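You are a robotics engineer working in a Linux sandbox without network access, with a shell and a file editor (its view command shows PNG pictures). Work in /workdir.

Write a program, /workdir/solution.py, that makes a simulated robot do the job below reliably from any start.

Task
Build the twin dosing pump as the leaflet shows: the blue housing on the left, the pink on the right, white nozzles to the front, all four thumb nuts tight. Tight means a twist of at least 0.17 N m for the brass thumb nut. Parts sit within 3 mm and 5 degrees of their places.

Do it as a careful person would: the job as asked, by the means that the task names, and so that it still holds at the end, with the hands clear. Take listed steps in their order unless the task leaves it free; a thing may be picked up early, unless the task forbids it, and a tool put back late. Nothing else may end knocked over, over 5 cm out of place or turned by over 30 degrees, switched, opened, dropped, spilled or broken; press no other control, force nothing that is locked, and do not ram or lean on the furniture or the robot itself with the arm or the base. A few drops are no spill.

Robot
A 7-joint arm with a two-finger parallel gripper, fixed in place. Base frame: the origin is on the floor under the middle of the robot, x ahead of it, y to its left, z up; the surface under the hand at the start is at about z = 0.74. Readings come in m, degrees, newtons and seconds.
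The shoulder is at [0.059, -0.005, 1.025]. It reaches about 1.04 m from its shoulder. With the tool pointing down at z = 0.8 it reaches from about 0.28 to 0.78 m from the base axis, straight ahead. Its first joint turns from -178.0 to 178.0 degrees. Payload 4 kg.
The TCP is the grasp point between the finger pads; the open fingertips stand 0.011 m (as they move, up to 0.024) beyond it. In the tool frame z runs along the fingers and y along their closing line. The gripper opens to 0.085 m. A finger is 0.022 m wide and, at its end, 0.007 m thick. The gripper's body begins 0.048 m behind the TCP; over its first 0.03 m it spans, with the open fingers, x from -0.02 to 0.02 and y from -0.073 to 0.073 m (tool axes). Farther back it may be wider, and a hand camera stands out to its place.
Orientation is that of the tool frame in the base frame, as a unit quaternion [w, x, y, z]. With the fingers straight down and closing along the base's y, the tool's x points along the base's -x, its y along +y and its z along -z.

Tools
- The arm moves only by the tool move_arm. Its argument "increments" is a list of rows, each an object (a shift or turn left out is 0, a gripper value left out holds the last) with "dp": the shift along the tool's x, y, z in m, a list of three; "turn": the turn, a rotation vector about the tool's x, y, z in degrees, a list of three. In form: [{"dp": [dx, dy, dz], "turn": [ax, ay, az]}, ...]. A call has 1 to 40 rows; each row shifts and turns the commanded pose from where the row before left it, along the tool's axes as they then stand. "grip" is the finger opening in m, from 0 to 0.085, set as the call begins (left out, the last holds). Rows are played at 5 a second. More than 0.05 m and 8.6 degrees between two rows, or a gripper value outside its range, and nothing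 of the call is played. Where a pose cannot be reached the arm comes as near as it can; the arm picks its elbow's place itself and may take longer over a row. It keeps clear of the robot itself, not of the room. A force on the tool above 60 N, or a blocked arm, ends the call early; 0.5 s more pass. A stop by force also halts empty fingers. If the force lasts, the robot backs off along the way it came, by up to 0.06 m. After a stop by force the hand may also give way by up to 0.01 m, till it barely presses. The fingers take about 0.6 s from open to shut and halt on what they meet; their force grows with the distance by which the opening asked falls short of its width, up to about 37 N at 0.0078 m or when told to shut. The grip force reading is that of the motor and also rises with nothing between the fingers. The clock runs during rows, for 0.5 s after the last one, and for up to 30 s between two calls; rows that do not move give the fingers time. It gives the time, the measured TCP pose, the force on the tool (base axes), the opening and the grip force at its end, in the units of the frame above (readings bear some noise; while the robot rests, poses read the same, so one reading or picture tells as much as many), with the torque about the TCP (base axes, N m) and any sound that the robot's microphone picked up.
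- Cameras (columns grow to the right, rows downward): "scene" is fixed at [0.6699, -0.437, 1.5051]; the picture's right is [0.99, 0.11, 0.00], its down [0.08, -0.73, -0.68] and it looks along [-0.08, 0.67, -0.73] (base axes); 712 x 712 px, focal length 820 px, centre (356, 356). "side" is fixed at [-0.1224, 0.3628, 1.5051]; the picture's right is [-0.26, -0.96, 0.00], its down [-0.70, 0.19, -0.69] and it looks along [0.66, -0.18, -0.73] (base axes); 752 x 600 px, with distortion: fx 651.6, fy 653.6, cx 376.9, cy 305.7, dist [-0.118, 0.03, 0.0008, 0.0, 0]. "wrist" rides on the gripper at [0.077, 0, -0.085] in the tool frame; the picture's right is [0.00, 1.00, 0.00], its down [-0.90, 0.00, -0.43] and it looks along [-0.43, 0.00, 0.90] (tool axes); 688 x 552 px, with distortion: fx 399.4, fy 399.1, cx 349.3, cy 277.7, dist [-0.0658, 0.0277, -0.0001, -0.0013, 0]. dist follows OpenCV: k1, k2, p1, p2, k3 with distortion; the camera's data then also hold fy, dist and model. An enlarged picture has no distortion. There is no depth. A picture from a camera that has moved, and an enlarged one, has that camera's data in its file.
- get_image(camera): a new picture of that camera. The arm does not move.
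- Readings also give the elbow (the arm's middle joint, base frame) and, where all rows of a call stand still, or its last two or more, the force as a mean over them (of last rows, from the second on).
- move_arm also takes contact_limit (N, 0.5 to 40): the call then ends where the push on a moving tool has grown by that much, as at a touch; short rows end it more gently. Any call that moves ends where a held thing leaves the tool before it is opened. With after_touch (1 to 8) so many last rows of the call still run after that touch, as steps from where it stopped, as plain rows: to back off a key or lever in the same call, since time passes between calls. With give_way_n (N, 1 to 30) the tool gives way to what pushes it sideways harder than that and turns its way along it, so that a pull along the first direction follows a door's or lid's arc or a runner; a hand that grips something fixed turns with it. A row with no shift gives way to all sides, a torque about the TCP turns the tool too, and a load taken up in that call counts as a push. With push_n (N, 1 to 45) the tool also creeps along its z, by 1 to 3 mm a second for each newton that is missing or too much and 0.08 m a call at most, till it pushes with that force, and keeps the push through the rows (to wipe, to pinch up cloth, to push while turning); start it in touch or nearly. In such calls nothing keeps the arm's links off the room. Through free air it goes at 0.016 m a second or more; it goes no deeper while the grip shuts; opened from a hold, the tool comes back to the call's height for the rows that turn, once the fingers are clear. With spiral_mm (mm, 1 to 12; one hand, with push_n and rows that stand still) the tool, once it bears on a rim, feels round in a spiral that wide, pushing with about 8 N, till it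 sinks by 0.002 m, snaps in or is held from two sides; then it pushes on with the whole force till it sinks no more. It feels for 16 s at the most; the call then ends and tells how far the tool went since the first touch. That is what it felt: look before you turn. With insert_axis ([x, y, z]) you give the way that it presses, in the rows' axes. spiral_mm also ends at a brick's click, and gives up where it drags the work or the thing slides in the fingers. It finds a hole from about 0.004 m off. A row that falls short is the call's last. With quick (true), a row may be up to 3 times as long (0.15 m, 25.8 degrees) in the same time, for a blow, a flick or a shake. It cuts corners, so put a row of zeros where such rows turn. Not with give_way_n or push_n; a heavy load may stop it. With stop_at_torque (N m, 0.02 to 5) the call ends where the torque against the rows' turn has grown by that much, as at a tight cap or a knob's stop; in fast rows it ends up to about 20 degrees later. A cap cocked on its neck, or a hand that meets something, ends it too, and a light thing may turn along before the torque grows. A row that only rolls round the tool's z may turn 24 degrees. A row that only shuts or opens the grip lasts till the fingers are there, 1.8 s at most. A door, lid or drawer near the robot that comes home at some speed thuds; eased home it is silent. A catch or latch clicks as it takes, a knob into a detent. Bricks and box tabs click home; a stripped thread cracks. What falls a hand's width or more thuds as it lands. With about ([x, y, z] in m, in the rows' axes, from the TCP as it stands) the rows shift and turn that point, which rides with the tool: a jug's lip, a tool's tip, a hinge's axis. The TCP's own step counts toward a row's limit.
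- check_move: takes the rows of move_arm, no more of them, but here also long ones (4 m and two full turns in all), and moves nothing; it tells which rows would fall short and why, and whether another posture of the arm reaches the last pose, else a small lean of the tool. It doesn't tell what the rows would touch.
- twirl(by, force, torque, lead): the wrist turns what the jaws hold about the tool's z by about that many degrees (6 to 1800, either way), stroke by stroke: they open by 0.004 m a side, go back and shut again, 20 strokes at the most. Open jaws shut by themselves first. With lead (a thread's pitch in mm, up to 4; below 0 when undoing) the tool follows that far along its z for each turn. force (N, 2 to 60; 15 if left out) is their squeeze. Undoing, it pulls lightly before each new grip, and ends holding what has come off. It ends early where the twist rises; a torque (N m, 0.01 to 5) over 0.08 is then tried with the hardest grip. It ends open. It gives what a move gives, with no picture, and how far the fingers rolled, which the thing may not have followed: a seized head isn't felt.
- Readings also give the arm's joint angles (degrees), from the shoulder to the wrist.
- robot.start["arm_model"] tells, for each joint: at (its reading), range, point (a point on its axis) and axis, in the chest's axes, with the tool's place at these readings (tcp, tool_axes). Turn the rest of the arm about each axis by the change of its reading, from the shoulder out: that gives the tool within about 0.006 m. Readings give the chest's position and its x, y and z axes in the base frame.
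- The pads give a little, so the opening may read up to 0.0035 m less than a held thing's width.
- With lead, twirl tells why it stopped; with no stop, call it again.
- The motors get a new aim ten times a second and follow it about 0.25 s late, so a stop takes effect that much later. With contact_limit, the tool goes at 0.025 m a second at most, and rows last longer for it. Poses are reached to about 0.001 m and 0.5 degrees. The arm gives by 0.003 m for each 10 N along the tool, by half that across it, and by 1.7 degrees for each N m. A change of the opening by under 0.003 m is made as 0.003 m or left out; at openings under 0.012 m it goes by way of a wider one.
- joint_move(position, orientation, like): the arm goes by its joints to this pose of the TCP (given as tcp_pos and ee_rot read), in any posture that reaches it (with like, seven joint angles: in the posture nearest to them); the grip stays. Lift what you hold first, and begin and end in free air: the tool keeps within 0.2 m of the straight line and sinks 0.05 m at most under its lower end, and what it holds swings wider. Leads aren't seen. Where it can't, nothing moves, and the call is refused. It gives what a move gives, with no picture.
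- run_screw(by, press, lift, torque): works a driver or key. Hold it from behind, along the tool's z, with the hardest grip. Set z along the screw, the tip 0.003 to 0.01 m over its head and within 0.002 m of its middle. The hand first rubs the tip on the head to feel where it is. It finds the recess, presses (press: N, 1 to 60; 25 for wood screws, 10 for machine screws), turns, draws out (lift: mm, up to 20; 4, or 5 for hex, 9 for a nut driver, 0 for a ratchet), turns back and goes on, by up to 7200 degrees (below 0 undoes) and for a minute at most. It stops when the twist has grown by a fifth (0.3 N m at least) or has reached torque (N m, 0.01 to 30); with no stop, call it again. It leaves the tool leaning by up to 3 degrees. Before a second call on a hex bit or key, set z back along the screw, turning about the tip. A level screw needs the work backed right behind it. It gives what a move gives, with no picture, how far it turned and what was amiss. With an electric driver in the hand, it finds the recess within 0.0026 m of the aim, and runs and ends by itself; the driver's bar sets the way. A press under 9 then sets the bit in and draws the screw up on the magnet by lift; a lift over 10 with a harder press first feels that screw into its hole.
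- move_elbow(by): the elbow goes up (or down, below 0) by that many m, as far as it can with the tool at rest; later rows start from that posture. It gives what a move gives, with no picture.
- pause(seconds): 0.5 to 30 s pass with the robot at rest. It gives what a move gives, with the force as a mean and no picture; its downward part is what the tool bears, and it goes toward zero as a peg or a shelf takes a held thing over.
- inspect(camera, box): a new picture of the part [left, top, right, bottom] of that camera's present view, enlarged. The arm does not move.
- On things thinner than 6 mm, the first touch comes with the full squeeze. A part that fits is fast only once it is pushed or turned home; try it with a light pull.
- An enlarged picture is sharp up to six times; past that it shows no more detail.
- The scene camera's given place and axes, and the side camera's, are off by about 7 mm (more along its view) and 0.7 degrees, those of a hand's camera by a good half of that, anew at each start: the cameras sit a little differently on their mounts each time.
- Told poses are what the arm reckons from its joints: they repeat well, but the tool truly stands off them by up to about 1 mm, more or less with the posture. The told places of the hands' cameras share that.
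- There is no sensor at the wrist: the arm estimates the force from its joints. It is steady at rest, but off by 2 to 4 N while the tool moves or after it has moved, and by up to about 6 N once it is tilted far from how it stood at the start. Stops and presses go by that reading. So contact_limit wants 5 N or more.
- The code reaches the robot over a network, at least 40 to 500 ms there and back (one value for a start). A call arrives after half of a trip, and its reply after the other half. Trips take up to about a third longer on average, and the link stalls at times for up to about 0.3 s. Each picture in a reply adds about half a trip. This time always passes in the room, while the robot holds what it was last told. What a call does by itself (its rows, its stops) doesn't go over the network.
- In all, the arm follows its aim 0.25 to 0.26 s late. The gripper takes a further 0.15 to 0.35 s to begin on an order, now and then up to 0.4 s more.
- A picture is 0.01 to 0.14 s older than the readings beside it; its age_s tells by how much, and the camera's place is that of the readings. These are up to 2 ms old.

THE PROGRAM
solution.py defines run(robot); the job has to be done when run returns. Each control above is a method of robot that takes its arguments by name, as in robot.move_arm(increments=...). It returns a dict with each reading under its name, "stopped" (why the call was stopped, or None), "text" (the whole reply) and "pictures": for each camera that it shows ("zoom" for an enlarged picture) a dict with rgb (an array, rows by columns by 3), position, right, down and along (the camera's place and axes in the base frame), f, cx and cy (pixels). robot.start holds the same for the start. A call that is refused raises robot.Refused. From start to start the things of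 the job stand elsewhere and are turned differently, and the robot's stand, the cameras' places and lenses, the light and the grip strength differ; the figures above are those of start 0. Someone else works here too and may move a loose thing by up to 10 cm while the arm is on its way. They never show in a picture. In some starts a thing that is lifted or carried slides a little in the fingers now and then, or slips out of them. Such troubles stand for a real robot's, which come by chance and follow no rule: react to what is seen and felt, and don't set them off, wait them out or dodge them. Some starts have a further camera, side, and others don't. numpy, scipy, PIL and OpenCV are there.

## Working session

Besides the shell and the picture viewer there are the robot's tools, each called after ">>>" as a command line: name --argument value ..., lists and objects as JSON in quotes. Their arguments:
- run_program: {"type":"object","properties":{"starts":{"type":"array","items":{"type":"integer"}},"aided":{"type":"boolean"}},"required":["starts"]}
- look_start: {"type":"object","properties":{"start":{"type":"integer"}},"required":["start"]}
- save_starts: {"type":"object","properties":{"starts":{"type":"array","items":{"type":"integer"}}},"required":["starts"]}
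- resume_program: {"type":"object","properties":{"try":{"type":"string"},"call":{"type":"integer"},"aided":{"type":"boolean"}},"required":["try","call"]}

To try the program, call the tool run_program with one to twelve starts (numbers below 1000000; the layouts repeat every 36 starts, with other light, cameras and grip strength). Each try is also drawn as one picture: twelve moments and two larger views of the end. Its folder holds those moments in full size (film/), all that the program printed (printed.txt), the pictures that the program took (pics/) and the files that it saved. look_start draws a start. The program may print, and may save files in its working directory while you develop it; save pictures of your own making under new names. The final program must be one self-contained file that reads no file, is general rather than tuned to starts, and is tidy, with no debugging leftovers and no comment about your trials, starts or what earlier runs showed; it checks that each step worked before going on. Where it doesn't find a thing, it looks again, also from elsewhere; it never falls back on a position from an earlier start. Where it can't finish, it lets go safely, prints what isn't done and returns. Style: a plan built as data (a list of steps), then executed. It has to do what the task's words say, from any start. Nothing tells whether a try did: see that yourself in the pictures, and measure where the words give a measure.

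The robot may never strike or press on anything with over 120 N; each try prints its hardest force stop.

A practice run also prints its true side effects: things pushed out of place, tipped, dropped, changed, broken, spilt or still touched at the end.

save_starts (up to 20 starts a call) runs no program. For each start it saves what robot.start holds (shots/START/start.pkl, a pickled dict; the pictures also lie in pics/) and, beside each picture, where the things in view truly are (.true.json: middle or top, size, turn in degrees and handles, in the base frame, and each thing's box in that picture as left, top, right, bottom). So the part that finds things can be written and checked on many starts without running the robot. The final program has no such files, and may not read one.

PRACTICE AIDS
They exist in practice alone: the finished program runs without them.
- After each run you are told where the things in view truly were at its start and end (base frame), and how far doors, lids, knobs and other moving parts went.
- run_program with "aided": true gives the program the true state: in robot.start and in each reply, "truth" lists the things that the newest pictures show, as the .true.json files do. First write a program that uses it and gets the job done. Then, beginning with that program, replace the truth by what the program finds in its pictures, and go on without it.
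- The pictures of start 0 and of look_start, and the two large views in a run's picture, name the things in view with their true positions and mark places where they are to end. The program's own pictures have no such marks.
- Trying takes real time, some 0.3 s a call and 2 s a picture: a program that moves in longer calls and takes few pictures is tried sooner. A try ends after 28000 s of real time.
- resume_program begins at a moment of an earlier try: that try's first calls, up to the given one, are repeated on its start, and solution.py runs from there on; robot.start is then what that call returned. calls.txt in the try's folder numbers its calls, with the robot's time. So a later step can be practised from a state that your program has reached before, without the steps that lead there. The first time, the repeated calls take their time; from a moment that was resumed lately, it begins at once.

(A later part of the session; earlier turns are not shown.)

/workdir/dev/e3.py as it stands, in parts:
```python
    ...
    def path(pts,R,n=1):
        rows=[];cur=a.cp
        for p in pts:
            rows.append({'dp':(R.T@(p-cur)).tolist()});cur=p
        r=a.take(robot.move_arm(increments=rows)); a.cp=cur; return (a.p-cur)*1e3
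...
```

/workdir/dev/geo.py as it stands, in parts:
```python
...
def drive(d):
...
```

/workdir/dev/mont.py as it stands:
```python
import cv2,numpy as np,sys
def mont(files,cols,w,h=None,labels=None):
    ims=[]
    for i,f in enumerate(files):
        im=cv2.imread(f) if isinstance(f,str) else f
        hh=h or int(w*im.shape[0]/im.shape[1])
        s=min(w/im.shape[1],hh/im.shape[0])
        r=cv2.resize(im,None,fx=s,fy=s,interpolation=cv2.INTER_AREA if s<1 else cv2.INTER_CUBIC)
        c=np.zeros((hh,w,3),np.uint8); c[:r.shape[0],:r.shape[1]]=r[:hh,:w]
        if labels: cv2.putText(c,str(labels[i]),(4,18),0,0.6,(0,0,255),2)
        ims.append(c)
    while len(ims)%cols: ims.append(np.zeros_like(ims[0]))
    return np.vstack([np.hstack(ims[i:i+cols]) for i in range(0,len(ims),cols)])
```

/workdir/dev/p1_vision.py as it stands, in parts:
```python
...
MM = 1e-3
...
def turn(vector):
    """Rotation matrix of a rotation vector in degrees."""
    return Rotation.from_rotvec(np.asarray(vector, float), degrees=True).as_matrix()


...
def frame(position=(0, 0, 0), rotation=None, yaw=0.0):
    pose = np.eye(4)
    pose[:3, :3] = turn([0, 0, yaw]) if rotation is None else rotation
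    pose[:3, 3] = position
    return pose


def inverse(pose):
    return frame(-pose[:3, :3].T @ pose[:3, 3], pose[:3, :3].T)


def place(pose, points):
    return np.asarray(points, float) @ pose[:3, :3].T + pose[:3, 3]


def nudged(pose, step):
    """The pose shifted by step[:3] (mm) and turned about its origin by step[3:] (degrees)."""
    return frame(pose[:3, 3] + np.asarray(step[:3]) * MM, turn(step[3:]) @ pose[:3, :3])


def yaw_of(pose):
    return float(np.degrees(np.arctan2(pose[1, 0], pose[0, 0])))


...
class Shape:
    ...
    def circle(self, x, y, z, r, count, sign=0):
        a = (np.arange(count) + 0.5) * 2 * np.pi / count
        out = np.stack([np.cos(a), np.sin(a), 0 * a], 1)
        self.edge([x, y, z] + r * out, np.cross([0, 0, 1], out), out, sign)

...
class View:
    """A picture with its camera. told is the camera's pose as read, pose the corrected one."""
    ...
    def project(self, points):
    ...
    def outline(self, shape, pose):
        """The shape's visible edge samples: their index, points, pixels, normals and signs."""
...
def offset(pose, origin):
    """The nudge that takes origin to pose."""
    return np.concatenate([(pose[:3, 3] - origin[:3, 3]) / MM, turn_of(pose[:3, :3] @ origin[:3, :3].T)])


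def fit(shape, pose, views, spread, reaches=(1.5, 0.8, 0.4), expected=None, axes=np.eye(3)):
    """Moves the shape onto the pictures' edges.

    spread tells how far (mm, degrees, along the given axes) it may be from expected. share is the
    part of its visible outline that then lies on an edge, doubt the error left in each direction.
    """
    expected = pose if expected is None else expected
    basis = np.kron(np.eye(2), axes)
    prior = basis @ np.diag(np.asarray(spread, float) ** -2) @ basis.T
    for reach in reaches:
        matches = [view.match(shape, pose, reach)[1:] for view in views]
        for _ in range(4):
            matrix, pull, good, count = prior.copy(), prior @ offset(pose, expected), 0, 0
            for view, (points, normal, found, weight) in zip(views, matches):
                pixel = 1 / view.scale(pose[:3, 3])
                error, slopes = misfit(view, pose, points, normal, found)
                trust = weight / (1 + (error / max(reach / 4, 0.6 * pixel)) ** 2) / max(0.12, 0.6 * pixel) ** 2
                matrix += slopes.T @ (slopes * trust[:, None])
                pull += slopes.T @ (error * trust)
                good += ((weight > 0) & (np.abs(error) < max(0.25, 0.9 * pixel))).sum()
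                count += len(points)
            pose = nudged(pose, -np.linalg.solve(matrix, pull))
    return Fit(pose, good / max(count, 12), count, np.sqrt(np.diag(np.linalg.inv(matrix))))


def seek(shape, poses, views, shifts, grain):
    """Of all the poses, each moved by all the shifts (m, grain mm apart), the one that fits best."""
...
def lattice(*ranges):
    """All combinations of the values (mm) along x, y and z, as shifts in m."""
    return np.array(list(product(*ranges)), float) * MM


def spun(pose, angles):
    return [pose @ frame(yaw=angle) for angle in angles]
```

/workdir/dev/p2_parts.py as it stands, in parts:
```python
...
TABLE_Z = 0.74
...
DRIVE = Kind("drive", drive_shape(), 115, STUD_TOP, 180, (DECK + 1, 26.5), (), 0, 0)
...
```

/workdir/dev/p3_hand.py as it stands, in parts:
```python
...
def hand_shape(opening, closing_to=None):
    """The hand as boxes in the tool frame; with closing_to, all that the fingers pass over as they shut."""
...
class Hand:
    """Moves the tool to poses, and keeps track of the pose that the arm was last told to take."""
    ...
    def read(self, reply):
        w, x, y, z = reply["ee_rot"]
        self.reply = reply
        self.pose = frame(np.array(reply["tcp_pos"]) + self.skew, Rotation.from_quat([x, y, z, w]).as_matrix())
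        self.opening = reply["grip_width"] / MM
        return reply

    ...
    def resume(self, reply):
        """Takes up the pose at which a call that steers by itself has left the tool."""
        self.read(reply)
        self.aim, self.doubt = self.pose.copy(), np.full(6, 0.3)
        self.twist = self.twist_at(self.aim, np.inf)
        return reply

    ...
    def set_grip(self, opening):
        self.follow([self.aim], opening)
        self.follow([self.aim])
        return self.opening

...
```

```bash
cd /workdir; cat runs/011_start4/printed.txt; tail -5 runs/011_start31/printed.txt; ls runs/011_start4 runs/011_start4/pics | head -60; cat > dev/m.py <<'E'
import pickle,sys,cv2,numpy as np
sys.path.insert(0,'/workdir/dev')
from mont import mont
for s in (4,31):
    d=pickle.load(open(f'/workdir/runs/011_start{s}/log.pkl','rb'))
    ims=[l['pic']['rgb'][:,:,::-1].copy() for l in d['log'] if l['tag']=='survey']
    st=d['start']['pictures']
    ims+=[st[k]['rgb'][:,:,::-1].copy() for k in ('scene','wrist')]
    cv2.imwrite(f'/workdir/dev/m{s}.png',mont(ims,4,480,385,range(12)))
E
python3 dev/m.py
```

```text
s [-0.12  0.13  0.06  0.13 -0.09 -0.06] [84.9, 17.3, 15.1, 84.9, -6.6, 54.2, 5.3] 0 4.6
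s [ 0.06 -0.13 -0.05  0.08  0.14  0.12] [67.0, 17.9, 24.2, 84.9, -11.5, 55.1, 9.4] 0 7.5
s [ 0.03 -0.01  0.04 -0.11  0.2  -0.06] [49.5, 18.9, 33.5, 84.7, -15.5, 56.2, 12.3] 0 10.3
s [-0.07  0.    0.19 -0.03 -0.1  -0.15] [31.2, 19.7, 41.8, 85.3, -19.6, 56.7, 15.5] 0 13.2
s [ 0.13 -0.01  0.12 -0.04  0.12  0.11] [12.4, 21.6, 50.5, 85.2, -24.6, 58.3, 19.7] 0 16.0
s [-0.1   0.05  0.09  0.   -0.   -0.16] [11.3, 21.5, 50.1, 80.2, -16.4, 85.9, 16.0] 0 18.3
s [-0.06  0.13 -0.18 -0.19 -0.1  -0.09] [30.3, 19.8, 41.3, 80.3, -12.8, 84.5, 12.4] 0 20.9
s [ 0.03  0.06 -0.   -0.02  0.09 -0.15] [47.9, 18.8, 31.9, 79.7, -9.8, 84.3, 9.5] 0 23.6
s [-0.25 -0.12 -0.12 -0.17 -0.08 -0.  ] [65.9, 17.9, 22.7, 79.7, -6.6, 83.7, 6.5] 0 26.2
s [-0.12 -0.13 -0.13 -0.08 -0.06  0.  ] [83.1, 17.5, 13.0, 79.5, -3.8, 83.4, 3.9] 0 28.9
c [ 0.06  0.02  0.01 -0.09 -0.02 -0.04] [41.9, 38.2, 28.6, 77.5, -18.4, 69.0, 14.1] 0 33.2
c [-0.04 -0.15 -0.03 -0.13  0.15  0.08] [45.7, 19.7, 25.5, 118.4, -27.6, 20.8, 26.8] 0 35.4
c [-0.1   0.1   0.34  0.06 -0.01  0.16] [77.6, 48.2, 65.3, 86.8, -27.4, 62.1, -57.3] -75 39.0
c [ 0.08  0.2   0.09 -0.04  0.08 -0.08] [59.0, 53.8, 72.6, 74.7, -50.5, 85.6, -115.7] -150 43.0
c [-0.11  0.29 -0.23  0.03 -0.04  0.04] [16.5, 35.3, 12.2, 85.6, -30.8, 63.1, 104.8] 75 50.7
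c [ 0.37 -0.18  0.06  0.    0.07 -0.04] [26.9, 38.4, 2.8, 73.1, -1.9, 68.7, 151.9] 150 54.7
{'stopped': None, 'text': "would fall short: row 2 (row 2: the arm would meet the robot's body; short by 0.09 m and 0.0 degrees; another posture of the arm reaches the last pose)", 'would fall short': "row 2 (row 2: the arm would meet the robot's body; short by 0.09 m and 0.0 degrees; another posture of the arm reaches the last pose)", 'truth': [{'name': 'pump drive', 'centre': [0.551, 0.24, 0.796], 'size': [0.225, 0.105, 0.112], 'yaw': 70.0, 'tilt': 0, 'foot_top_z': [0.74, 0.852]}, {'name': 'rotor', 'centre': [0.354, 0.323, 0.759], 'size': [0.05, 0.05, 0.031], 'yaw': -47.0, 'tilt': 0, 'foot_top_z': [0.744, 0.775]}, {'name': 'roller', 'centre': [0.248, 0.488, 0.752], 'size': [0.014, 0.014, 0.016], 'yaw': -142.0, 'tilt': 0, 'foot_top_z': [0.744, 0.76]}, {'name': 'roller', 'centre': [0.22, 0.457, 0.752], 'size': [0.014, 0.014, 0.016], 'yaw': 144.0, 'tilt': 0, 'foot_top_z': [0.744, 0.76]}, {'name': 'roller', 'centre': [0.299, 0.484, 0.752], 'size': [0.014, 0.014, 0.016], 'yaw': 153.0, 'tilt': 0, 'foot_top_z': [0.744, 0.76]}, {'name': 'roller', 'centre': [0.3, 0.545, 0.752], 'size': [0.014, 0.014, 0.016], 'yaw': -117.0, 'tilt': 0, 'foot_top_z': [0.744, 0.76]}, {'name': 'roller cage', 'centre': [0.416, 0.381, 0.751], 'size': [0.048, 0.048, 0.015], 'yaw': -47.0, 'tilt': 0, 'foot_top_z': [0.744, 0.759]}, {'name': 'blue pump housing', 'centre': [0.46, 0.456, 0.775], 'size': [0.074, 0.083, 0.062], 'yaw': -47.0, 'tilt': 0, 'foot_top_z': [0.744, 0.806]}, {'name': 'rotor', 'centre': [0.661, 0.067, 0.759], 'size': [0.05, 0.05, 0.031], 'yaw': -45.0, 'tilt': 0, 'foot_top_z': [0.744, 0.775]}, {'name': 'roller', 'centre': [0.723, -0.129, 0.748], 'size': [0.014, 0.014, 0.016], 'yaw': 146.0, 'tilt':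 0, 'foot_top_z': [0.74, 0.756]}, {'name': 'roller', 'centre': [0.747, -0.075, 0.752], 'size': [0.014, 0.014, 0.016], 'yaw': 23.0, 'tilt': 0, 'foot_top_z': [0.744, 0.76]}, {'name': 'roller', 'centre': [0.767, -0.045, 0.752], 'size': [0.014, 0.014, 0.016], 'yaw': 148.0, 'tilt': 0, 'foot_top_z': [0.744, 0.76]}, {'name': 'roller', 'centre': [0.92, 0.098, 0.752], 'size': [0.014, 0.014, 0.016], 'yaw': -25.0, 'tilt': 0, 'foot_top_z': [0.744, 0.76]}, {'name': 'roller cage', 'centre': [0.721, 0.127, 0.751], 'size': [0.048, 0.048, 0.015], 'yaw': -45.0, 'tilt': 0, 'foot_top_z': [0.744, 0.759]}, {'name': 'pink pump housing', 'centre': [0.798, 0.168, 0.775], 'size': [0.074, 0.083, 0.062], 'yaw': -45.0, 'tilt': 0, 'foot_top_z': [0.744, 0.806]}, {'name': 'brass thumb nut', 'centre': [0.344, 0.498, 0.75], 'size': [0.025, 0.025, 0.013], 'yaw': -128.0, 'tilt': 0, 'foot_top_z': [0.744, 0.757]}], 'pictures': {}}
{'stopped': None, 'text': 'every row is in reach', 'every row is in reach': '', 'truth': [{'name': 'pump drive', 'centre': [0.551, 0.24, 0.796], 'size': [0.225, 0.105, 0.112], 'yaw': 70.0, 'tilt': 0, 'foot_top_z': [0.74, 0.852]}, {'name': 'rotor', 'centre': [0.354, 0.323, 0.759], 'size': [0.05, 0.05, 0.031], 'yaw': -47.0, 'tilt': 0, 'foot_top_z': [0.744, 0.775]}, {'name': 'roller', 'centre': [0.248, 0.488, 0.752], 'size': [0.014, 0.014, 0.016], 'yaw': -142.0, 'tilt': 0, 'foot_top_z': [0.744, 0.76]}, {'name': 'roller', 'centre': [0.22, 0.457, 0.752], 'size': [0.014, 0.014, 0.016], 'yaw': 144.0, 'tilt': 0, 'foot_top_z': [0.744, 0.76]}, {'name': 'roller', 'centre': [0.299, 0.484, 0.752], 'size': [0.014, 0.014, 0.016], 'yaw': 153.0, 'tilt': 0, 'foot_top_z': [0.744, 0.76]}, {'name': 'roller', 'centre': [0.3, 0.545, 0.752], 'size': [0.014, 0.014, 0.016], 'yaw': -117.0, 'tilt': 0, 'foot_top_z':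 [0.744, 0.76]}, {'name': 'roller cage', 'centre': [0.416, 0.381, 0.751], 'size': [0.048, 0.048, 0.015], 'yaw': -47.0, 'tilt': 0, 'foot_top_z': [0.744, 0.759]}, {'name': 'blue pump housing', 'centre': [0.46, 0.456, 0.775], 'size': [0.074, 0.083, 0.062], 'yaw': -47.0, 'tilt': 0, 'foot_top_z': [0.744, 0.806]}, {'name': 'rotor', 'centre': [0.661, 0.067, 0.759], 'size': [0.05, 0.05, 0.031], 'yaw': -45.0, 'tilt': 0, 'foot_top_z': [0.744, 0.775]}, {'name': 'roller', 'centre': [0.723, -0.129, 0.748], 'size': [0.014, 0.014, 0.016], 'yaw': 146.0, 'tilt': 0, 'foot_top_z': [0.74, 0.756]}, {'name': 'roller', 'centre': [0.747, -0.075, 0.752], 'size': [0.014, 0.014, 0.016], 'yaw': 23.0, 'tilt': 0, 'foot_top_z': [0.744, 0.76]}, {'name': 'roller', 'centre': [0.767, -0.045, 0.752], 'size': [0.014, 0.014, 0.016], 'yaw': 148.0, 'tilt': 0, 'foot_top_z': [0.744, 0.76]}, {'name': 'roller', 'centre': [0.92, 0.098, 0.752], 'size': [0.014, 0.014, 0.016], 'yaw': -25.0, 'tilt': 0, 'foot_top_z': [0.744, 0.76]}, {'name': 'roller cage', 'centre': [0.721, 0.127, 0.751], 'size': [0.048, 0.048, 0.015], 'yaw': -45.0, 'tilt': 0, 'foot_top_z': [0.744, 0.759]}, {'name': 'pink pump housing', 'centre': [0.798, 0.168, 0.775], 'size': [0.074, 0.083, 0.062], 'yaw': -45.0, 'tilt': 0, 'foot_top_z': [0.744, 0.806]}, {'name': 'brass thumb nut', 'centre': [0.344, 0.498, 0.75], 'size': [0.025, 0.025, 0.013], 'yaw': -128.0, 'tilt': 0, 'foot_top_z': [0.744, 0.757]}], 'pictures': {}}
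c [ 0.14 -0.07  0.22  0.18  0.07  0.16] [-29.5, 21.3, 5.7, 103.1, -2.7, 55.9, -147.6] -151 47.1
c [0.17 0.13 0.07 0.02 0.02 0.03] [-96.3, 31.7, -55.9, 110.1, 8.1, 47.9, 76.2] 77 55.2
c [ 0.16  0.14  0.08 -0.02  0.09 -0.09] [-76.3, 37.3, -65.7, 101.7, 37.2, 66.1, 114.5] 150 59.8
{'stopped': None, 'text': 'every row is in reach', 'every row is in reach': '', 'truth': [{'name': 'pump drive', 'centre': [0.395, -0.227, 0.796], 'size': [0.225, 0.105, 0.112], 'yaw': -108.0, 'tilt': 0, 'foot_top_z': [0.74, 0.852]}, {'name': 'rotor', 'centre': [0.355, -0.025, 0.759], 'size': [0.05, 0.05, 0.031], 'yaw': -88.0, 'tilt': 0, 'foot_top_z': [0.744, 0.775]}, {'name': 'roller', 'centre': [0.266, 0.026, 0.748], 'size': [0.014, 0.014, 0.016], 'yaw': 163.0, 'tilt': 0, 'foot_top_z': [0.74, 0.756]}, {'name': 'roller', 'centre': [0.336, 0.134, 0.752], 'size': [0.014, 0.014, 0.016], 'yaw': -75.0, 'tilt': 0, 'foot_top_z': [0.744, 0.76]}, {'name': 'roller', 'centre': [0.493, 0.177, 0.752], 'size': [0.014, 0.014, 0.016], 'yaw': 131.0, 'tilt': 0, 'foot_top_z': [0.744, 0.76]}, {'name': 'roller', 'centre': [0.337, 0.029, 0.752], 'size': [0.014, 0.014, 0.016], 'yaw': -138.0, 'tilt': 0, 'foot_top_z': [0.744, 0.76]}, {'name': 'roller cage', 'centre': [0.44, -0.021, 0.751], 'size': [0.048, 0.048, 0.015], 'yaw': -88.0, 'tilt': 0, 'foot_top_z': [0.744, 0.759]}, {'name': 'blue pump housing', 'centre': [0.522, 0.008, 0.775], 'size': [0.074, 0.083, 0.062], 'yaw': -88.0, 'tilt': 0, 'foot_top_z': [0.744, 0.806]}, {'name': 'rotor', 'centre': [0.366, -0.43, 0.759], 'size': [0.05, 0.05, 0.031], 'yaw': -88.0, 'tilt': 0, 'foot_top_z': [0.744, 0.775]}, {'name': 'roller', 'centre': [0.3, -0.51, 0.748], 'size': [0.014, 0.014, 0.016], 'yaw': -74.0, 'tilt': 0, 'foot_top_z': [0.74, 0.756]}, {'name': 'roller', 'centre': [0.468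, -0.499, 0.752], 'size': [0.014, 0.014, 0.016], 'yaw': -157.0, 'tilt': 0, 'foot_top_z': [0.744, 0.76]}, {'name': 'roller', 'centre': [0.261, -0.525, 0.748], 'size': [0.014, 0.014, 0.016], 'yaw': -54.0, 'tilt': 0, 'foot_top_z': [0.74, 0.756]}, {'name': 'roller', 'centre': [0.415, -0.59, 0.752], 'size': [0.014, 0.014, 0.016], 'yaw': 126.0, 'tilt': 0, 'foot_top_z': [0.744, 0.76]}, {'name': 'roller cage', 'centre': [0.451, -0.427, 0.751], 'size': [0.048, 0.048, 0.015], 'yaw': -88.0, 'tilt': 0, 'foot_top_z': [0.744, 0.759]}, {'name': 'pink pump housing', 'centre': [0.535, -0.45, 0.775], 'size': [0.074, 0.083, 0.062], 'yaw': -88.0, 'tilt': 0, 'foot_top_z': [0.744, 0.806]}, {'name': 'brass thumb nut', 'centre': [0.46, 0.1, 0.75], 'size': [0.025, 0.025, 0.013], 'yaw': -88.0, 'tilt': 0, 'foot_top_z': [0.744, 0.757]}], 'pictures': {}}
{'stopped': None, 'text': 'every row is in reach', 'every row is in reach': '', 'truth': [{'name': 'pump drive', 'centre': [0.395, -0.227, 0.796], 'size': [0.225, 0.105, 0.112], 'yaw': -108.0, 'tilt': 0, 'foot_top_z': [0.74, 0.852]}, {'name': 'rotor', 'centre': [0.355, -0.025, 0.759], 'size': [0.05, 0.05, 0.031], 'yaw': -88.0, 'tilt': 0, 'foot_top_z': [0.744, 0.775]}, {'name': 'roller', 'centre': [0.266, 0.026, 0.748], 'size': [0.014, 0.014, 0.016], 'yaw': 163.0, 'tilt': 0, 'foot_top_z': [0.74, 0.756]}, {'name': 'roller', 'centre': [0.336, 0.134, 0.752], 'size': [0.014, 0.014, 0.016], 'yaw': -75.0, 'tilt': 0, 'foot_top_z': [0.744, 0.76]}, {'name': 'roller', 'centre': [0.493, 0.177, 0.752], 'size': [0.014, 0.014, 0.016], 'yaw': 131.0, 'tilt': 0, 'foot_top_z': [0.744, 0.76]}, {'name': 'roller', 'centre': [0.337, 0.029, 0.752], 'size': [0.014, 0.014, 0.016], 'yaw': -138.0, 'tilt': 0, 'foot_top_z': [0.744, 0.76]}, {'name': 'roller cage', 'centre': [0.44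, -0.021, 0.751], 'size': [0.048, 0.048, 0.015], 'yaw': -88.0, 'tilt': 0, 'foot_top_z': [0.744, 0.759]}, {'name': 'blue pump housing', 'centre': [0.522, 0.008, 0.775], 'size': [0.074, 0.083, 0.062], 'yaw': -88.0, 'tilt': 0, 'foot_top_z': [0.744, 0.806]}, {'name': 'rotor', 'centre': [0.366, -0.43, 0.759], 'size': [0.05, 0.05, 0.031], 'yaw': -88.0, 'tilt': 0, 'foot_top_z': [0.744, 0.775]}, {'name': 'roller', 'centre': [0.3, -0.51, 0.748], 'size': [0.014, 0.014, 0.016], 'yaw': -74.0, 'tilt': 0, 'foot_top_z': [0.74, 0.756]}, {'name': 'roller', 'centre': [0.468, -0.499, 0.752], 'size': [0.014, 0.014, 0.016], 'yaw': -157.0, 'tilt': 0, 'foot_top_z': [0.744, 0.76]}, {'name': 'roller', 'centre': [0.261, -0.525, 0.748], 'size': [0.014, 0.014, 0.016], 'yaw': -54.0, 'tilt': 0, 'foot_top_z': [0.74, 0.756]}, {'name': 'roller', 'centre': [0.415, -0.59, 0.752], 'size': [0.014, 0.014, 0.016], 'yaw': 126.0, 'tilt': 0, 'foot_top_z': [0.744, 0.76]}, {'name': 'roller cage', 'centre': [0.451, -0.427, 0.751], 'size': [0.048, 0.048, 0.015], 'yaw': -88.0, 'tilt': 0, 'foot_top_z': [0.744, 0.759]}, {'name': 'pink pump housing', 'centre': [0.535, -0.45, 0.775], 'size': [0.074, 0.083, 0.062], 'yaw': -88.0, 'tilt': 0, 'foot_top_z': [0.744, 0.806]}, {'name': 'brass thumb nut', 'centre': [0.46, 0.1, 0.75], 'size': [0.025, 0.025, 0.013], 'yaw': -88.0, 'tilt': 0, 'foot_top_z': [0.744, 0.757]}], 'pictures': {}}
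runs/011_start4:
calls.txt
film
film.png
log.pkl
pics
printed.txt
solution.py

runs/011_start4/pics:
000_scene.json
000_scene.png
000_side.json
000_side.png
000_wrist.json
000_wrist.png
002_wrist.json
002_wrist.png
005_wrist.json
005_wrist.png
007_wrist.json
007_wrist.png
010_wrist.json
010_wrist.png
012_wrist.json
012_wrist.png
015_wrist.json
015_wrist.png
017_wrist.json
017_wrist.png
020_wrist.json
020_wrist.png
022_wrist.json
022_wrist.png
025_wrist.json
025_wrist.png
027_wrist.json
027_wrist.png
028_zoom.json
028_zoom.png
029_zoom.json
029_zoom.png
032_wrist.json
032_wrist.png
033_zoom.json
033_zoom.png
034_zoom.json
034_zoom.png
036_wrist.json
036_wrist.png
037_zoom.json
037_zoom.png
038_zoom.json
038_zoom.png
041_wrist.json
041_wrist.png
042_zoom.json
042_zoom.png
043_zoom.json
043_zoom.png
```

View /workdir/dev/m4.png

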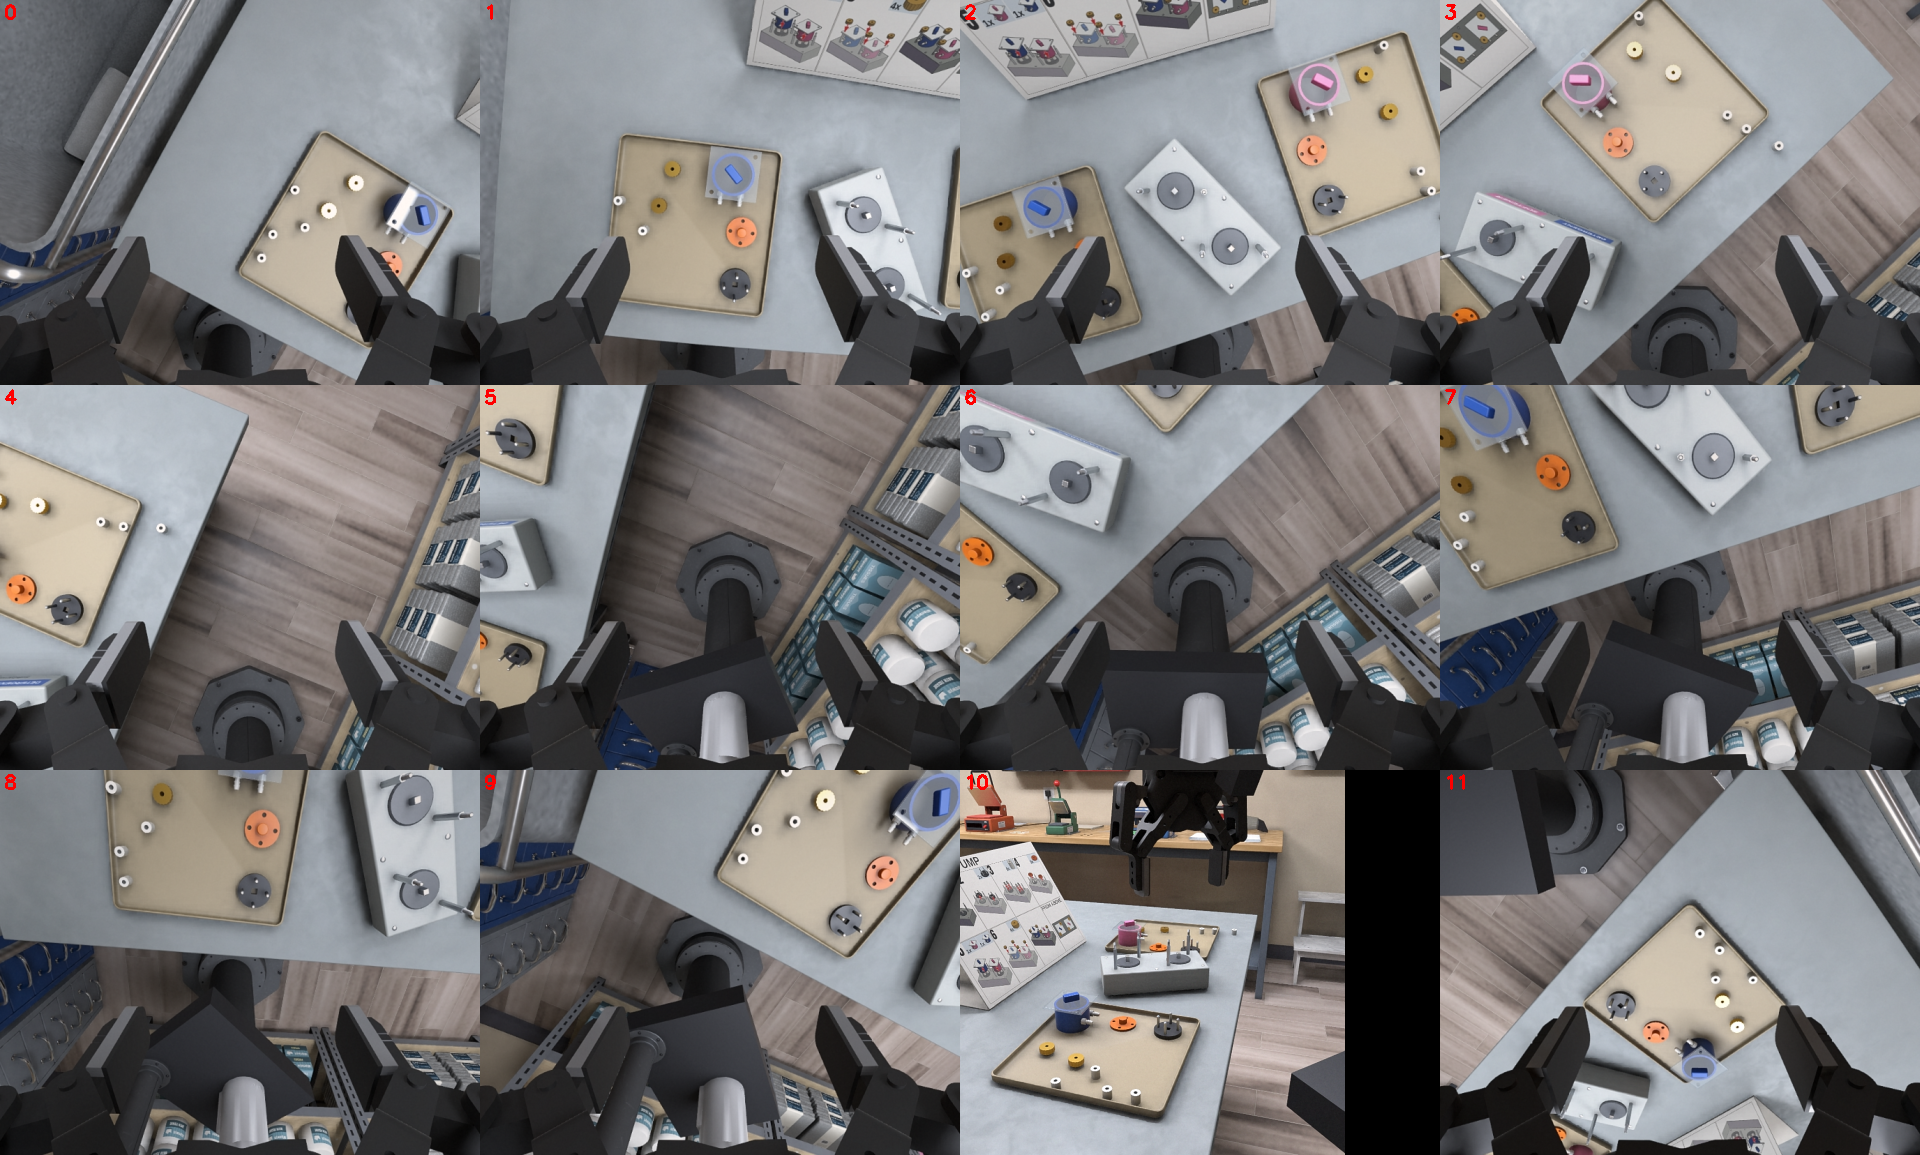

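View /workdir/dev/m31.png

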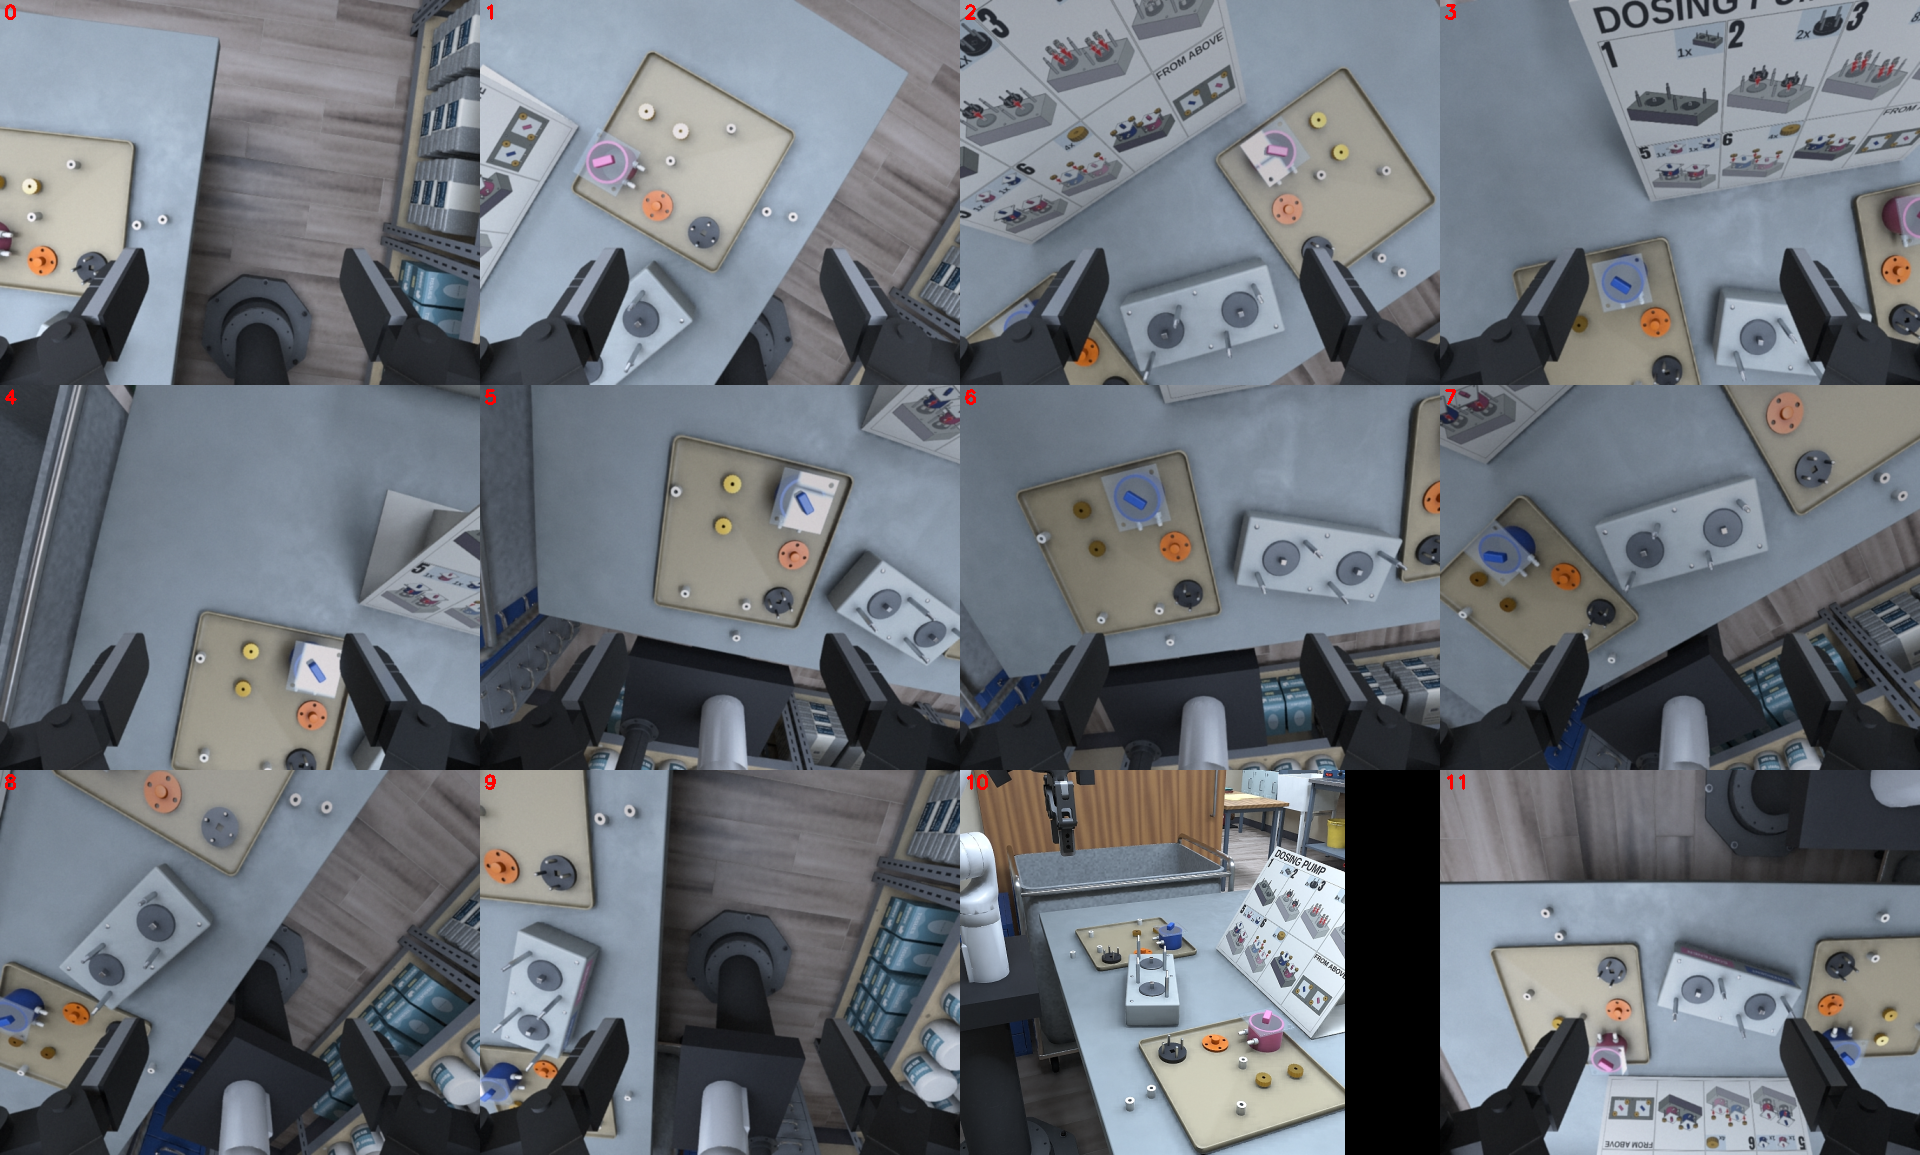

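```bash
cd /workdir/dev; python3 - <<'E'
import re
s=open('p1_vision.py').read()
s=s.replace("""part of its visible outline that then lies on an edge, doubt the error left in each direction.""","""part of its visible outline that then lies on an edge, doubt the covariance of the pose found.""")
s=s.replace("count, np.sqrt(np.diag(np.linalg.inv(matrix))))","count, np.linalg.inv(matrix))")
open('p1_vision.py','w').write(s)
E
cat > lib.py <<'E'
"""dev: load the parts as one namespace"""
import sys,pickle,json,time
sys.path.insert(0,'/workdir/dev')
import os
_src=''.join(open('/workdir/dev/'+f).read() for f in ('p1_vision.py','p2_parts.py','p3_hand.py','p4_eyes.py','p5_job.py') if os.path.exists('/workdir/dev/'+f))
open('/tmp/_all.py','w').write(_src)
exec(compile(_src,'/tmp/_all.py','exec'))
from mont import mont
np.set_printoptions(precision=2,suppress=True,linewidth=170)
def draw(view,items,img=None):
    im=view.rgb[:,:,::-1].copy() if img is None else img
    for it in items:
        shape,pose=it[:2]; col=it[2] if len(it)>2 else (0,255,0)
        _,_,px,_,_=view.outline(shape,pose)
        for p in px: cv2.circle(im,(int(round(p[0]*16)),int(round(p[1]*16))),14,col,-1,cv2.LINE_AA,4)
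    return im
def boxes(view,shape,pose,im,col=(0,255,255)):
    for bp,half in shape.boxes:
        c=np.array(list(product((-1,1),repeat=3)))*half
        P=place(pose@bp,c)
        for i,j in combinations(range(8),2):
            if bin(i^j).count('1')==1:
                L=P[i]+np.linspace(0,1,8)[:,None]*(P[j]-P[i])
                if (((L-view.pose[:3,3])@view.pose[:3,2])<0.02).any(): continue
                cv2.polylines(im,[np.clip(view.project(L)*16,-1e6,1e6).astype(np.int32)],False,col,1,cv2.LINE_AA,4)
    return im
def truth_pose(t):
    P=frame([t['centre'][0],t['centre'][1],t['foot_top_z'][0]],yaw=t['yaw'])
    if 'housing' in t['name']: P=P@frame([0,.0045,0])
    return P
E
cat > p4_eyes.py <<'E'


# ---------------------------------------------------------------- the wrist camera

MOUNT = frame([0.077, 0, -0.085], turn([0, -25.5, 0]) @ turn([0, 0, 90]))
LOOSE = (20, 20, 20, 5, 5, 5)


def cross_matrix(vector):
    return np.cross(np.eye(3), vector)


def calibrate(stations, drive, correction):
    """Works out how the camera sits on its mount, from views of the drive taken at several stations.

    Returns the correction to the camera's told pose, the drive's pose and the worst misfit (in sigmas).
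    """
    jitter = np.diag(np.repeat([0.25, 0.07], 3) ** 2)
    seen = [drive] * len(stations)
    relative = None
    for _ in range(3):
        prior = np.diag(np.array([4, 4, 6, 0.5, 0.5, 0.5, 100, 100, 1.0, 0.1, 0.1, 100]) ** -2.0)
        level = frame([*drive[:2, 3], TABLE_Z], yaw=yaw_of(drive))
        matrix, pull = prior.copy(), prior @ np.append(offset(correction, np.eye(4)), offset(drive, level))
        equations = []
        for i, views in enumerate(stations):
            pass
    return correction
E
python3 - <<'E'
exec(open('/workdir/dev/lib.py').read())
d=pickle.load(open('/workdir/runs/011_start4/log.pkl','rb'))
for l in d['log']:
    if l['tag']!='calibz':
        v=View(l['pic']); print(offset(v.told@inverse(MOUNT),l['pose']), l['pic'].get('age_s'))
E
```

```text
[-0.99 -0.14 -0.2  -0.12  0.04  0.03] 0.119
[-0.64  0.27 -0.21 -0.05 -0.   -0.11] 0.101
[-0.65  0.19 -0.27 -0.03 -0.03 -0.02] 0.13
[-0.6  -0.11 -0.29  0.01  0.1  -0.02] 0.126
[-0.84 -0.07 -0.3  -0.1   0.02 -0.02] 0.099
[-0.83  0.32 -0.24 -0.03  0.06  0.06] 0.102
[-0.97 -0.08 -0.15 -0.05 -0.01 -0.11] 0.13
[-0.76 -0.3  -0.06 -0.11 -0.06 -0.01] 0.125
[-0.73  0.01 -0.23 -0.02  0.02 -0.09] 0.107
[-0.66 -0.19  0.03  0.05  0.01 -0.  ] 0.102
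[-1.15  0.23  0.12 -0.04  0.05 -0.02] 0.114
[-1.06  0.03 -0.36 -0.02 -0.03  0.02] 0.11
[-0.87  0.12 -0.67 -0.1  -0.09 -0.03] 0.113
[-0.82  0.09 -0.54 -0.11 -0.02 -0.08] 0.104
[-1.   -0.03 -0.15 -0.    0.04 -0.06] 0.11
[-1.08 -0.12 -0.36 -0.09  0.08  0.  ] 0.098
```

```bash
cd /workdir/dev; cat > p4_eyes.py <<'E'


# ---------------------------------------------------------------- the wrist camera

MOUNT = frame([0.077, 0, -0.085], turn([0, -25.5, 0]) @ turn([0, 0, 90]))


def calibrate(sightings, correction):
    """Works out how the camera sits on its mount, from fits of the drive made at several stations.

    A sighting is the corrected camera pose with the fit made from it. Returns the new correction,
    the drive's pose, and how badly each sighting agrees with them (1 is as expected).
    """
    first = sightings[0][1].pose
    drive = frame([*first[:2, 3], TABLE_Z], yaw=yaw_of(first))
    prior = np.diag(np.array([4, 4, 6, 0.5, 0.5, 0.5, 100, 100, 0.8, 0.1, 0.1, 100]) ** -2.0)
    matrix, pull, equations = prior.copy(), prior @ np.append(offset(correction, np.eye(4)), np.zeros(6)), []
    for camera, found in sightings:
        axes = camera[:3, :3]
        lever = np.cross(axes.T, (found.pose[:3, 3] - camera[:3, 3]) / MM).T * np.pi / 180
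        sway = np.block([[axes, lever], [np.zeros((3, 3)), axes]])
        weight = np.linalg.inv(4 * found.doubt + sway @ np.diag(np.repeat([0.25, 0.05], 3) ** 2) @ sway.T)
        slopes, error = np.hstack([sway, -np.eye(6)]), offset(found.pose, drive)
        matrix += slopes.T @ weight @ slopes
        pull += slopes.T @ weight @ error
        equations.append((slopes, error, weight))
    step = -np.linalg.solve(matrix, pull)
    misfits = [np.sqrt((e + s @ step) @ w @ (e + s @ step) / 6) for s, e, w in equations]
    calibrate.cov = np.linalg.inv(matrix)
    return correction @ nudged(np.eye(4), step[:6]), nudged(drive, step[6:]), misfits
E
cat > t_cal.py <<'E'
exec(open('/workdir/dev/lib.py').read())
for s in (4,31):
    d=pickle.load(open(f'/workdir/runs/011_start{s}/log.pkl','rb'))
    dr=[t for t in d['start']['truth'] if t['name']=='pump drive'][0]; T=truth_pose(dr)
    st=[]
    for l in d['log']:
        if l['tag']=='calib': st.append([l])
        if l['tag']=='calibz': st[-1].append(l)
    corr=np.eye(4); D=T; ims=[]
    for it in range(2):
        sight=[]
        for g in st:
            t0=time.time()
            vs=[View(l['pic'],corr) for l in g]
            for v in vs: v.blockers=[(hand_shape(85),v.told@inverse(MOUNT),0.002)]
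            P=D
            if it==0:
                r=np.arange(-12,13,2.)
                P=seek(DRIVE.shape,spun(D,(-2,0,2)),vs[:1],lattice(r,r,(-8,-4,0,4,8)),2)
                P=fit(DRIVE.shape,P,vs[:1],(10,10,10,1,1,3),(3,1.5,0.8)).pose
            f=fit(DRIVE.shape,P,vs[1:],(10,10,10,1,1,3),(1.5,0.8,0.4))
            print(offset(f.pose,T),round(f.share,2),f.count,np.sqrt(np.diag(f.doubt)),round(time.time()-t0,2))
            sight.append((vs[0].pose,f))
            if it==1: ims+=[draw(v,[(DRIVE.shape,f.pose)]) for v in vs[:2]]
        corr,D,mis=calibrate(sight,corr)
        print('corr',offset(corr,np.eye(4)),'drive',offset(D,T),np.array(mis),np.sqrt(np.diag(calibrate.cov)))
    cv2.imwrite(f'/workdir/dev/m{s}.png',mont(ims,4,480,385))
    pickle.dump((corr,D),open(f'/workdir/dev/cal{s}.pkl','wb'))
E
python3 t_cal.py
```

```text
[-12. -12.  -8.   0.   0.  -2.] 0.0 0 [10. 10. 10.  1.  1.  3.] 0.02
[-12. -12.  -8.   0.   0.  -2.] 0.0 0 [10. 10. 10.  1.  1.  3.] 0.02
[-12. -12.  -8.   0.   0.  -2.] 0.0 0 [10. 10. 10.  1.  1.  3.] 0.02
[-12. -12.  -8.   0.   0.  -2.] 0.0 0 [10. 10. 10.  1.  1.  3.] 0.02
[-12. -12.  -8.   0.   0.  -2.] 0.0 0 [10. 10. 10.  1.  1.  3.] 0.02
[-12. -12.  -8.   0.   0.  -2.] 0.0 0 [10. 10. 10.  1.  1.  3.] 0.02
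corr [ 0.    0.38 -2.65 -0.01  0.   -0.  ] drive [-12.16 -12.07  -0.05  -0.     0.    -2.  ] [0.11 0.11 0.11 0.11 0.11 0.11] [3.62 3.62 4.85 0.42 0.42 0.49 8.17 8.17 0.8  0.1  0.1  2.5 ]
[-12.16 -12.07  -0.05  -0.     0.    -2.  ] 0.0 0 [10. 10. 10.  1.  1.  3.] 0.01
[-12.16 -12.07  -0.05  -0.     0.    -2.  ] 0.0 0 [10. 10. 10.  1.  1.  3.] 0.01
[-12.16 -12.07  -0.05  -0.     0.    -2.  ] 0.0 0 [10. 10. 10.  1.  1.  3.] 0.01
[-12.16 -12.07  -0.05  -0.     0.    -2.  ] 0.0 0 [10. 10. 10.  1.  1.  3.] 0.01
[-12.16 -12.07  -0.05  -0.     0.    -2.  ] 0.0 0 [10. 10. 10.  1.  1.  3.] 0.01
[-12.16 -12.07  -0.05  -0.     0.    -2.  ] 0.0 0 [10. 10. 10.  1.  1.  3.] 0.01
corr [ 0.    0.08 -0.94 -0.    0.   -0.  ] drive [-12.05 -12.02  -0.02   0.    -0.    -2.  ] [0.04 0.04 0.04 0.04 0.04 0.04] [3.62 3.62 4.85 0.42 0.42 0.49 8.17 8.17 0.8  0.1  0.1  2.5 ]
[-12. -12.  -8.   0.   0.  -2.] 0.0 0 [10. 10. 10.  1.  1.  3.] 0.02
[-12. -12.  -8.   0.   0.  -2.] 0.0 0 [10. 10. 10.  1.  1.  3.] 0.02
[-12. -12.  -8.   0.   0.  -2.] 0.0 0 [10. 10. 10.  1.  1.  3.] 0.02
[-12. -12.  -8.   0.   0.  -2.] 0.0 0 [10. 10. 10.  1.  1.  3.] 0.02
[-12. -12.  -8.   0.   0.  -2.] 0.0 0 [10. 10. 10.  1.  1.  3.] 0.02
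[-12. -12.  -8.   0.   0.  -2.] 0.0 0 [10. 10. 10.  1.  1.  3.] 0.02
corr [-0.    0.38 -2.65 -0.01  0.   -0.  ] drive [-12.15 -11.91  -0.05   0.     0.    -2.  ] [0.11 0.11 0.11 0.11 0.11 0.11] [3.62 3.62 4.85 0.42 0.42 0.49 8.17 8.17 0.8  0.1  0.1  2.5 ]
[-12.15 -11.91  -0.05   0.     0.    -2.  ] 0.0 0 [10. 10. 10.  1.  1.  3.] 0.01
[-12.15 -11.91  -0.05   0.     0.    -2.  ] 0.0 0 [10. 10. 10.  1.  1.  3.] 0.01
[-12.15 -11.91  -0.05   0.     0.    -2.  ] 0.0 0 [10. 10. 10.  1.  1.  3.] 0.01
[-12.15 -11.91  -0.05   0.     0.    -2.  ] 0.0 0 [10. 10. 10.  1.  1.  3.] 0.01
[-12.15 -11.91  -0.05   0.     0.    -2.  ] 0.0 0 [10. 10. 10.  1.  1.  3.] 0.01
[-12.15 -11.91  -0.05   0.     0.    -2.  ] 0.0 0 [10. 10. 10.  1.  1.  3.] 0.01
corr [-0.    0.08 -0.94 -0.    0.   -0.  ] drive [-12.04 -11.97  -0.02  -0.    -0.    -2.  ] [0.04 0.04 0.04 0.04 0.04 0.04] [3.62 3.62 4.85 0.42 0.42 0.49 8.17 8.17 0.8  0.1  0.1  2.5 ]
```

```bash
cd /workdir/dev; python3 - <<'E'
exec(open('/workdir/dev/lib.py').read())
import glob
for r in ('009_start1','008_start1','007_start1','005_start0','004_start0','010_start6'):
    f=glob.glob(f'/workdir/runs/{r}/*.pkl')
    if f:
        d=pickle.load(open(f[0],'rb'))
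        if isinstance(d,list): print(r,[(l.get('tag'),round(l.get('w',0)*1000)) for l in d if isinstance(l,dict)][:70])
    print(r,f,len(glob.glob(f'/workdir/runs/{r}/pics/*.png')))
E
cat fing.py | head -40
```

```text
009_start1 [('drive', 85), ('drive', 85), ('drive', 85), ('drive', 85), ('drive', 85), ('drive', 85), ('drive', 85), ('drive', 85), ('drive', 85), ('drive', 85), ('drive', 85), ('drive', 85), ('drive', 85), ('drive', 85), ('drive', 85), ('drive', 85), ('drive', 85), ('drive', 85), ('drive', 85), ('drive', 85), ('drive', 85), ('drive', 85), ('drive', 85), ('drive', 85), ('drive', 85), ('drive', 85), ('drive', 85), ('drive', 85), ('drive', 85), ('drive', 85), ('rotor', 85), ('rotor', 85), ('rotor', 85), ('rotor', 85), ('rotor', 85), ('rotor', 85), ('rotor', 85), ('rotor', 85), ('rotor', 85), ('rotor', 85), ('rotor', 85), ('rotor', 85), ('cage', 85), ('cage', 85), ('cage', 85), ('cage', 85), ('cage', 85), ('cage', 85), ('cage', 85), ('cage', 85), ('cage', 85), ('cage', 85), ('cage', 85), ('cage', 85), ('housing', 85), ('housing', 85), ('housing', 85), ('housing', 85), ('housing', 85), ('housing', 85), ('housing', 85), ('housing', 85), ('housing', 85), ('housing', 85), ('housing', 85), ('housing', 85), ('nut', 85), ('nut', 85), ('nut', 85), ('nut', 85)]
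009_start1 ['/workdir/runs/009_start1/log.pkl'] 98
008_start1 [] 3
007_start1 [] 85
005_start0 [] 14
004_start0 [] 4
010_start6 [] 3
from geo import *
x,_=pickle.load(open('x1.pkl','rb')); D=nudged(np.eye(4),x)
L=[l for l in pickle.load(open('../runs/009_start1/log.pkl','rb')) if l['box'] is None]
Ms=[];
for l in L:
    v=View(l['pic']); Ms.append(l['R'].T@v.told[:3,:3])
Rm=Rotation.from_matrix(Ms).mean().as_matrix(); print(Rm,np.degrees(np.arcsin(-Rm[0,2])))
A=[];b=[]
for l in L:
    v=View(l['pic']); R=v.told[:3,:3]@Rm.T; A.append(np.hstack([R,np.eye(3)[:,:2]])); b.append(v.told[:3,3]-l['p'])
A=np.vstack(A);b=np.concatenate(b);s=np.linalg.lstsq(A,b,rcond=None)[0];print(s*1e3,(A@s-b).reshape(-1,3).std(0)*1e3)
M=frame([.077,0,-.085],Rm)
L2=[l for l in pickle.load(open('../runs/006_start1/log.pkl','rb')) if l['box'] is None]
ims=[]
for l,ext in zip([l for l in L if l['tag']=='touch'],(23.6,24.1,23.7,20.7,10.8)):
    v=View(l['pic']); v.pose=M@D; w=l['w']*500
    im=cv2.resize((255*(v.rgb/255.)**.6).astype(np.uint8),None,fx=3,fy=3,interpolation=cv2.INTER_CUBIC)
    for sy in(-1,1):
        for a,b in [((11,w,ext),(11,w+7,ext)),((11,w,ext),(-11,w,ext)),((11,w,ext),(11,w,ext-37.5)),((11,w+7,ext),(11,w+7,ext-37.5))]:
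            for t in np.linspace(0,1,12):
                u=(v.project((np.array(a)*(1-t)+t*np.array(b))*[1,sy,1]*MM)+.5)*3-.5
                cv2.circle(im,(int(u[0]*16),int(u[1]*16)),30,(255,0,0),-1,cv2.LINE_AA,4)
    ims.append(im[900:,:,::-1])
cv2.imwrite('m1.png',np.vstack([np.hstack([ims[0][:,700:1400],ims[2][:,700:1400],ims[1][:,700:1364]]),ims[4]]))
```

```bash
cd /workdir/dev; cat > e5.py <<'E'
import pickle
def run(robot):
    h=Hand(robot); log=[]
    sc=View(robot.start['pictures']['scene']); A=sc.pose[:3,:3]
    p=sc.pose[:3,3]+0.55*A[:,2]
    for name,R in (('x',np.stack([A[:,2],A[:,0],A[:,1]],1)),('y',np.stack([A[:,0],-A[:,2],A[:,1]],1)),('y2',np.stack([-A[:,0],A[:,2],A[:,1]],1))):
        q=Rotation.from_matrix(R).as_quat()
        try: h.resume(robot.joint_move(position=p.tolist(),orientation=[q[3],q[0],q[1],q[2]]))
        except robot.Refused as e: print(name,e); continue
        for w in (14,50):
            h.set_grip(w)
            for box in ([256,200,456,400],[56,0,656,600]):
                z=robot.inspect(camera='scene',box=box)['pictures']['zoom']
                log.append(dict(tag=name,pic=z,pose=h.pose,w=h.opening))
    pickle.dump(log,open('log.pkl','wb'))
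E
cat p1_vision.py p2_parts.py p3_hand.py e5.py > ../solution.py
```

```text
(no output)
```

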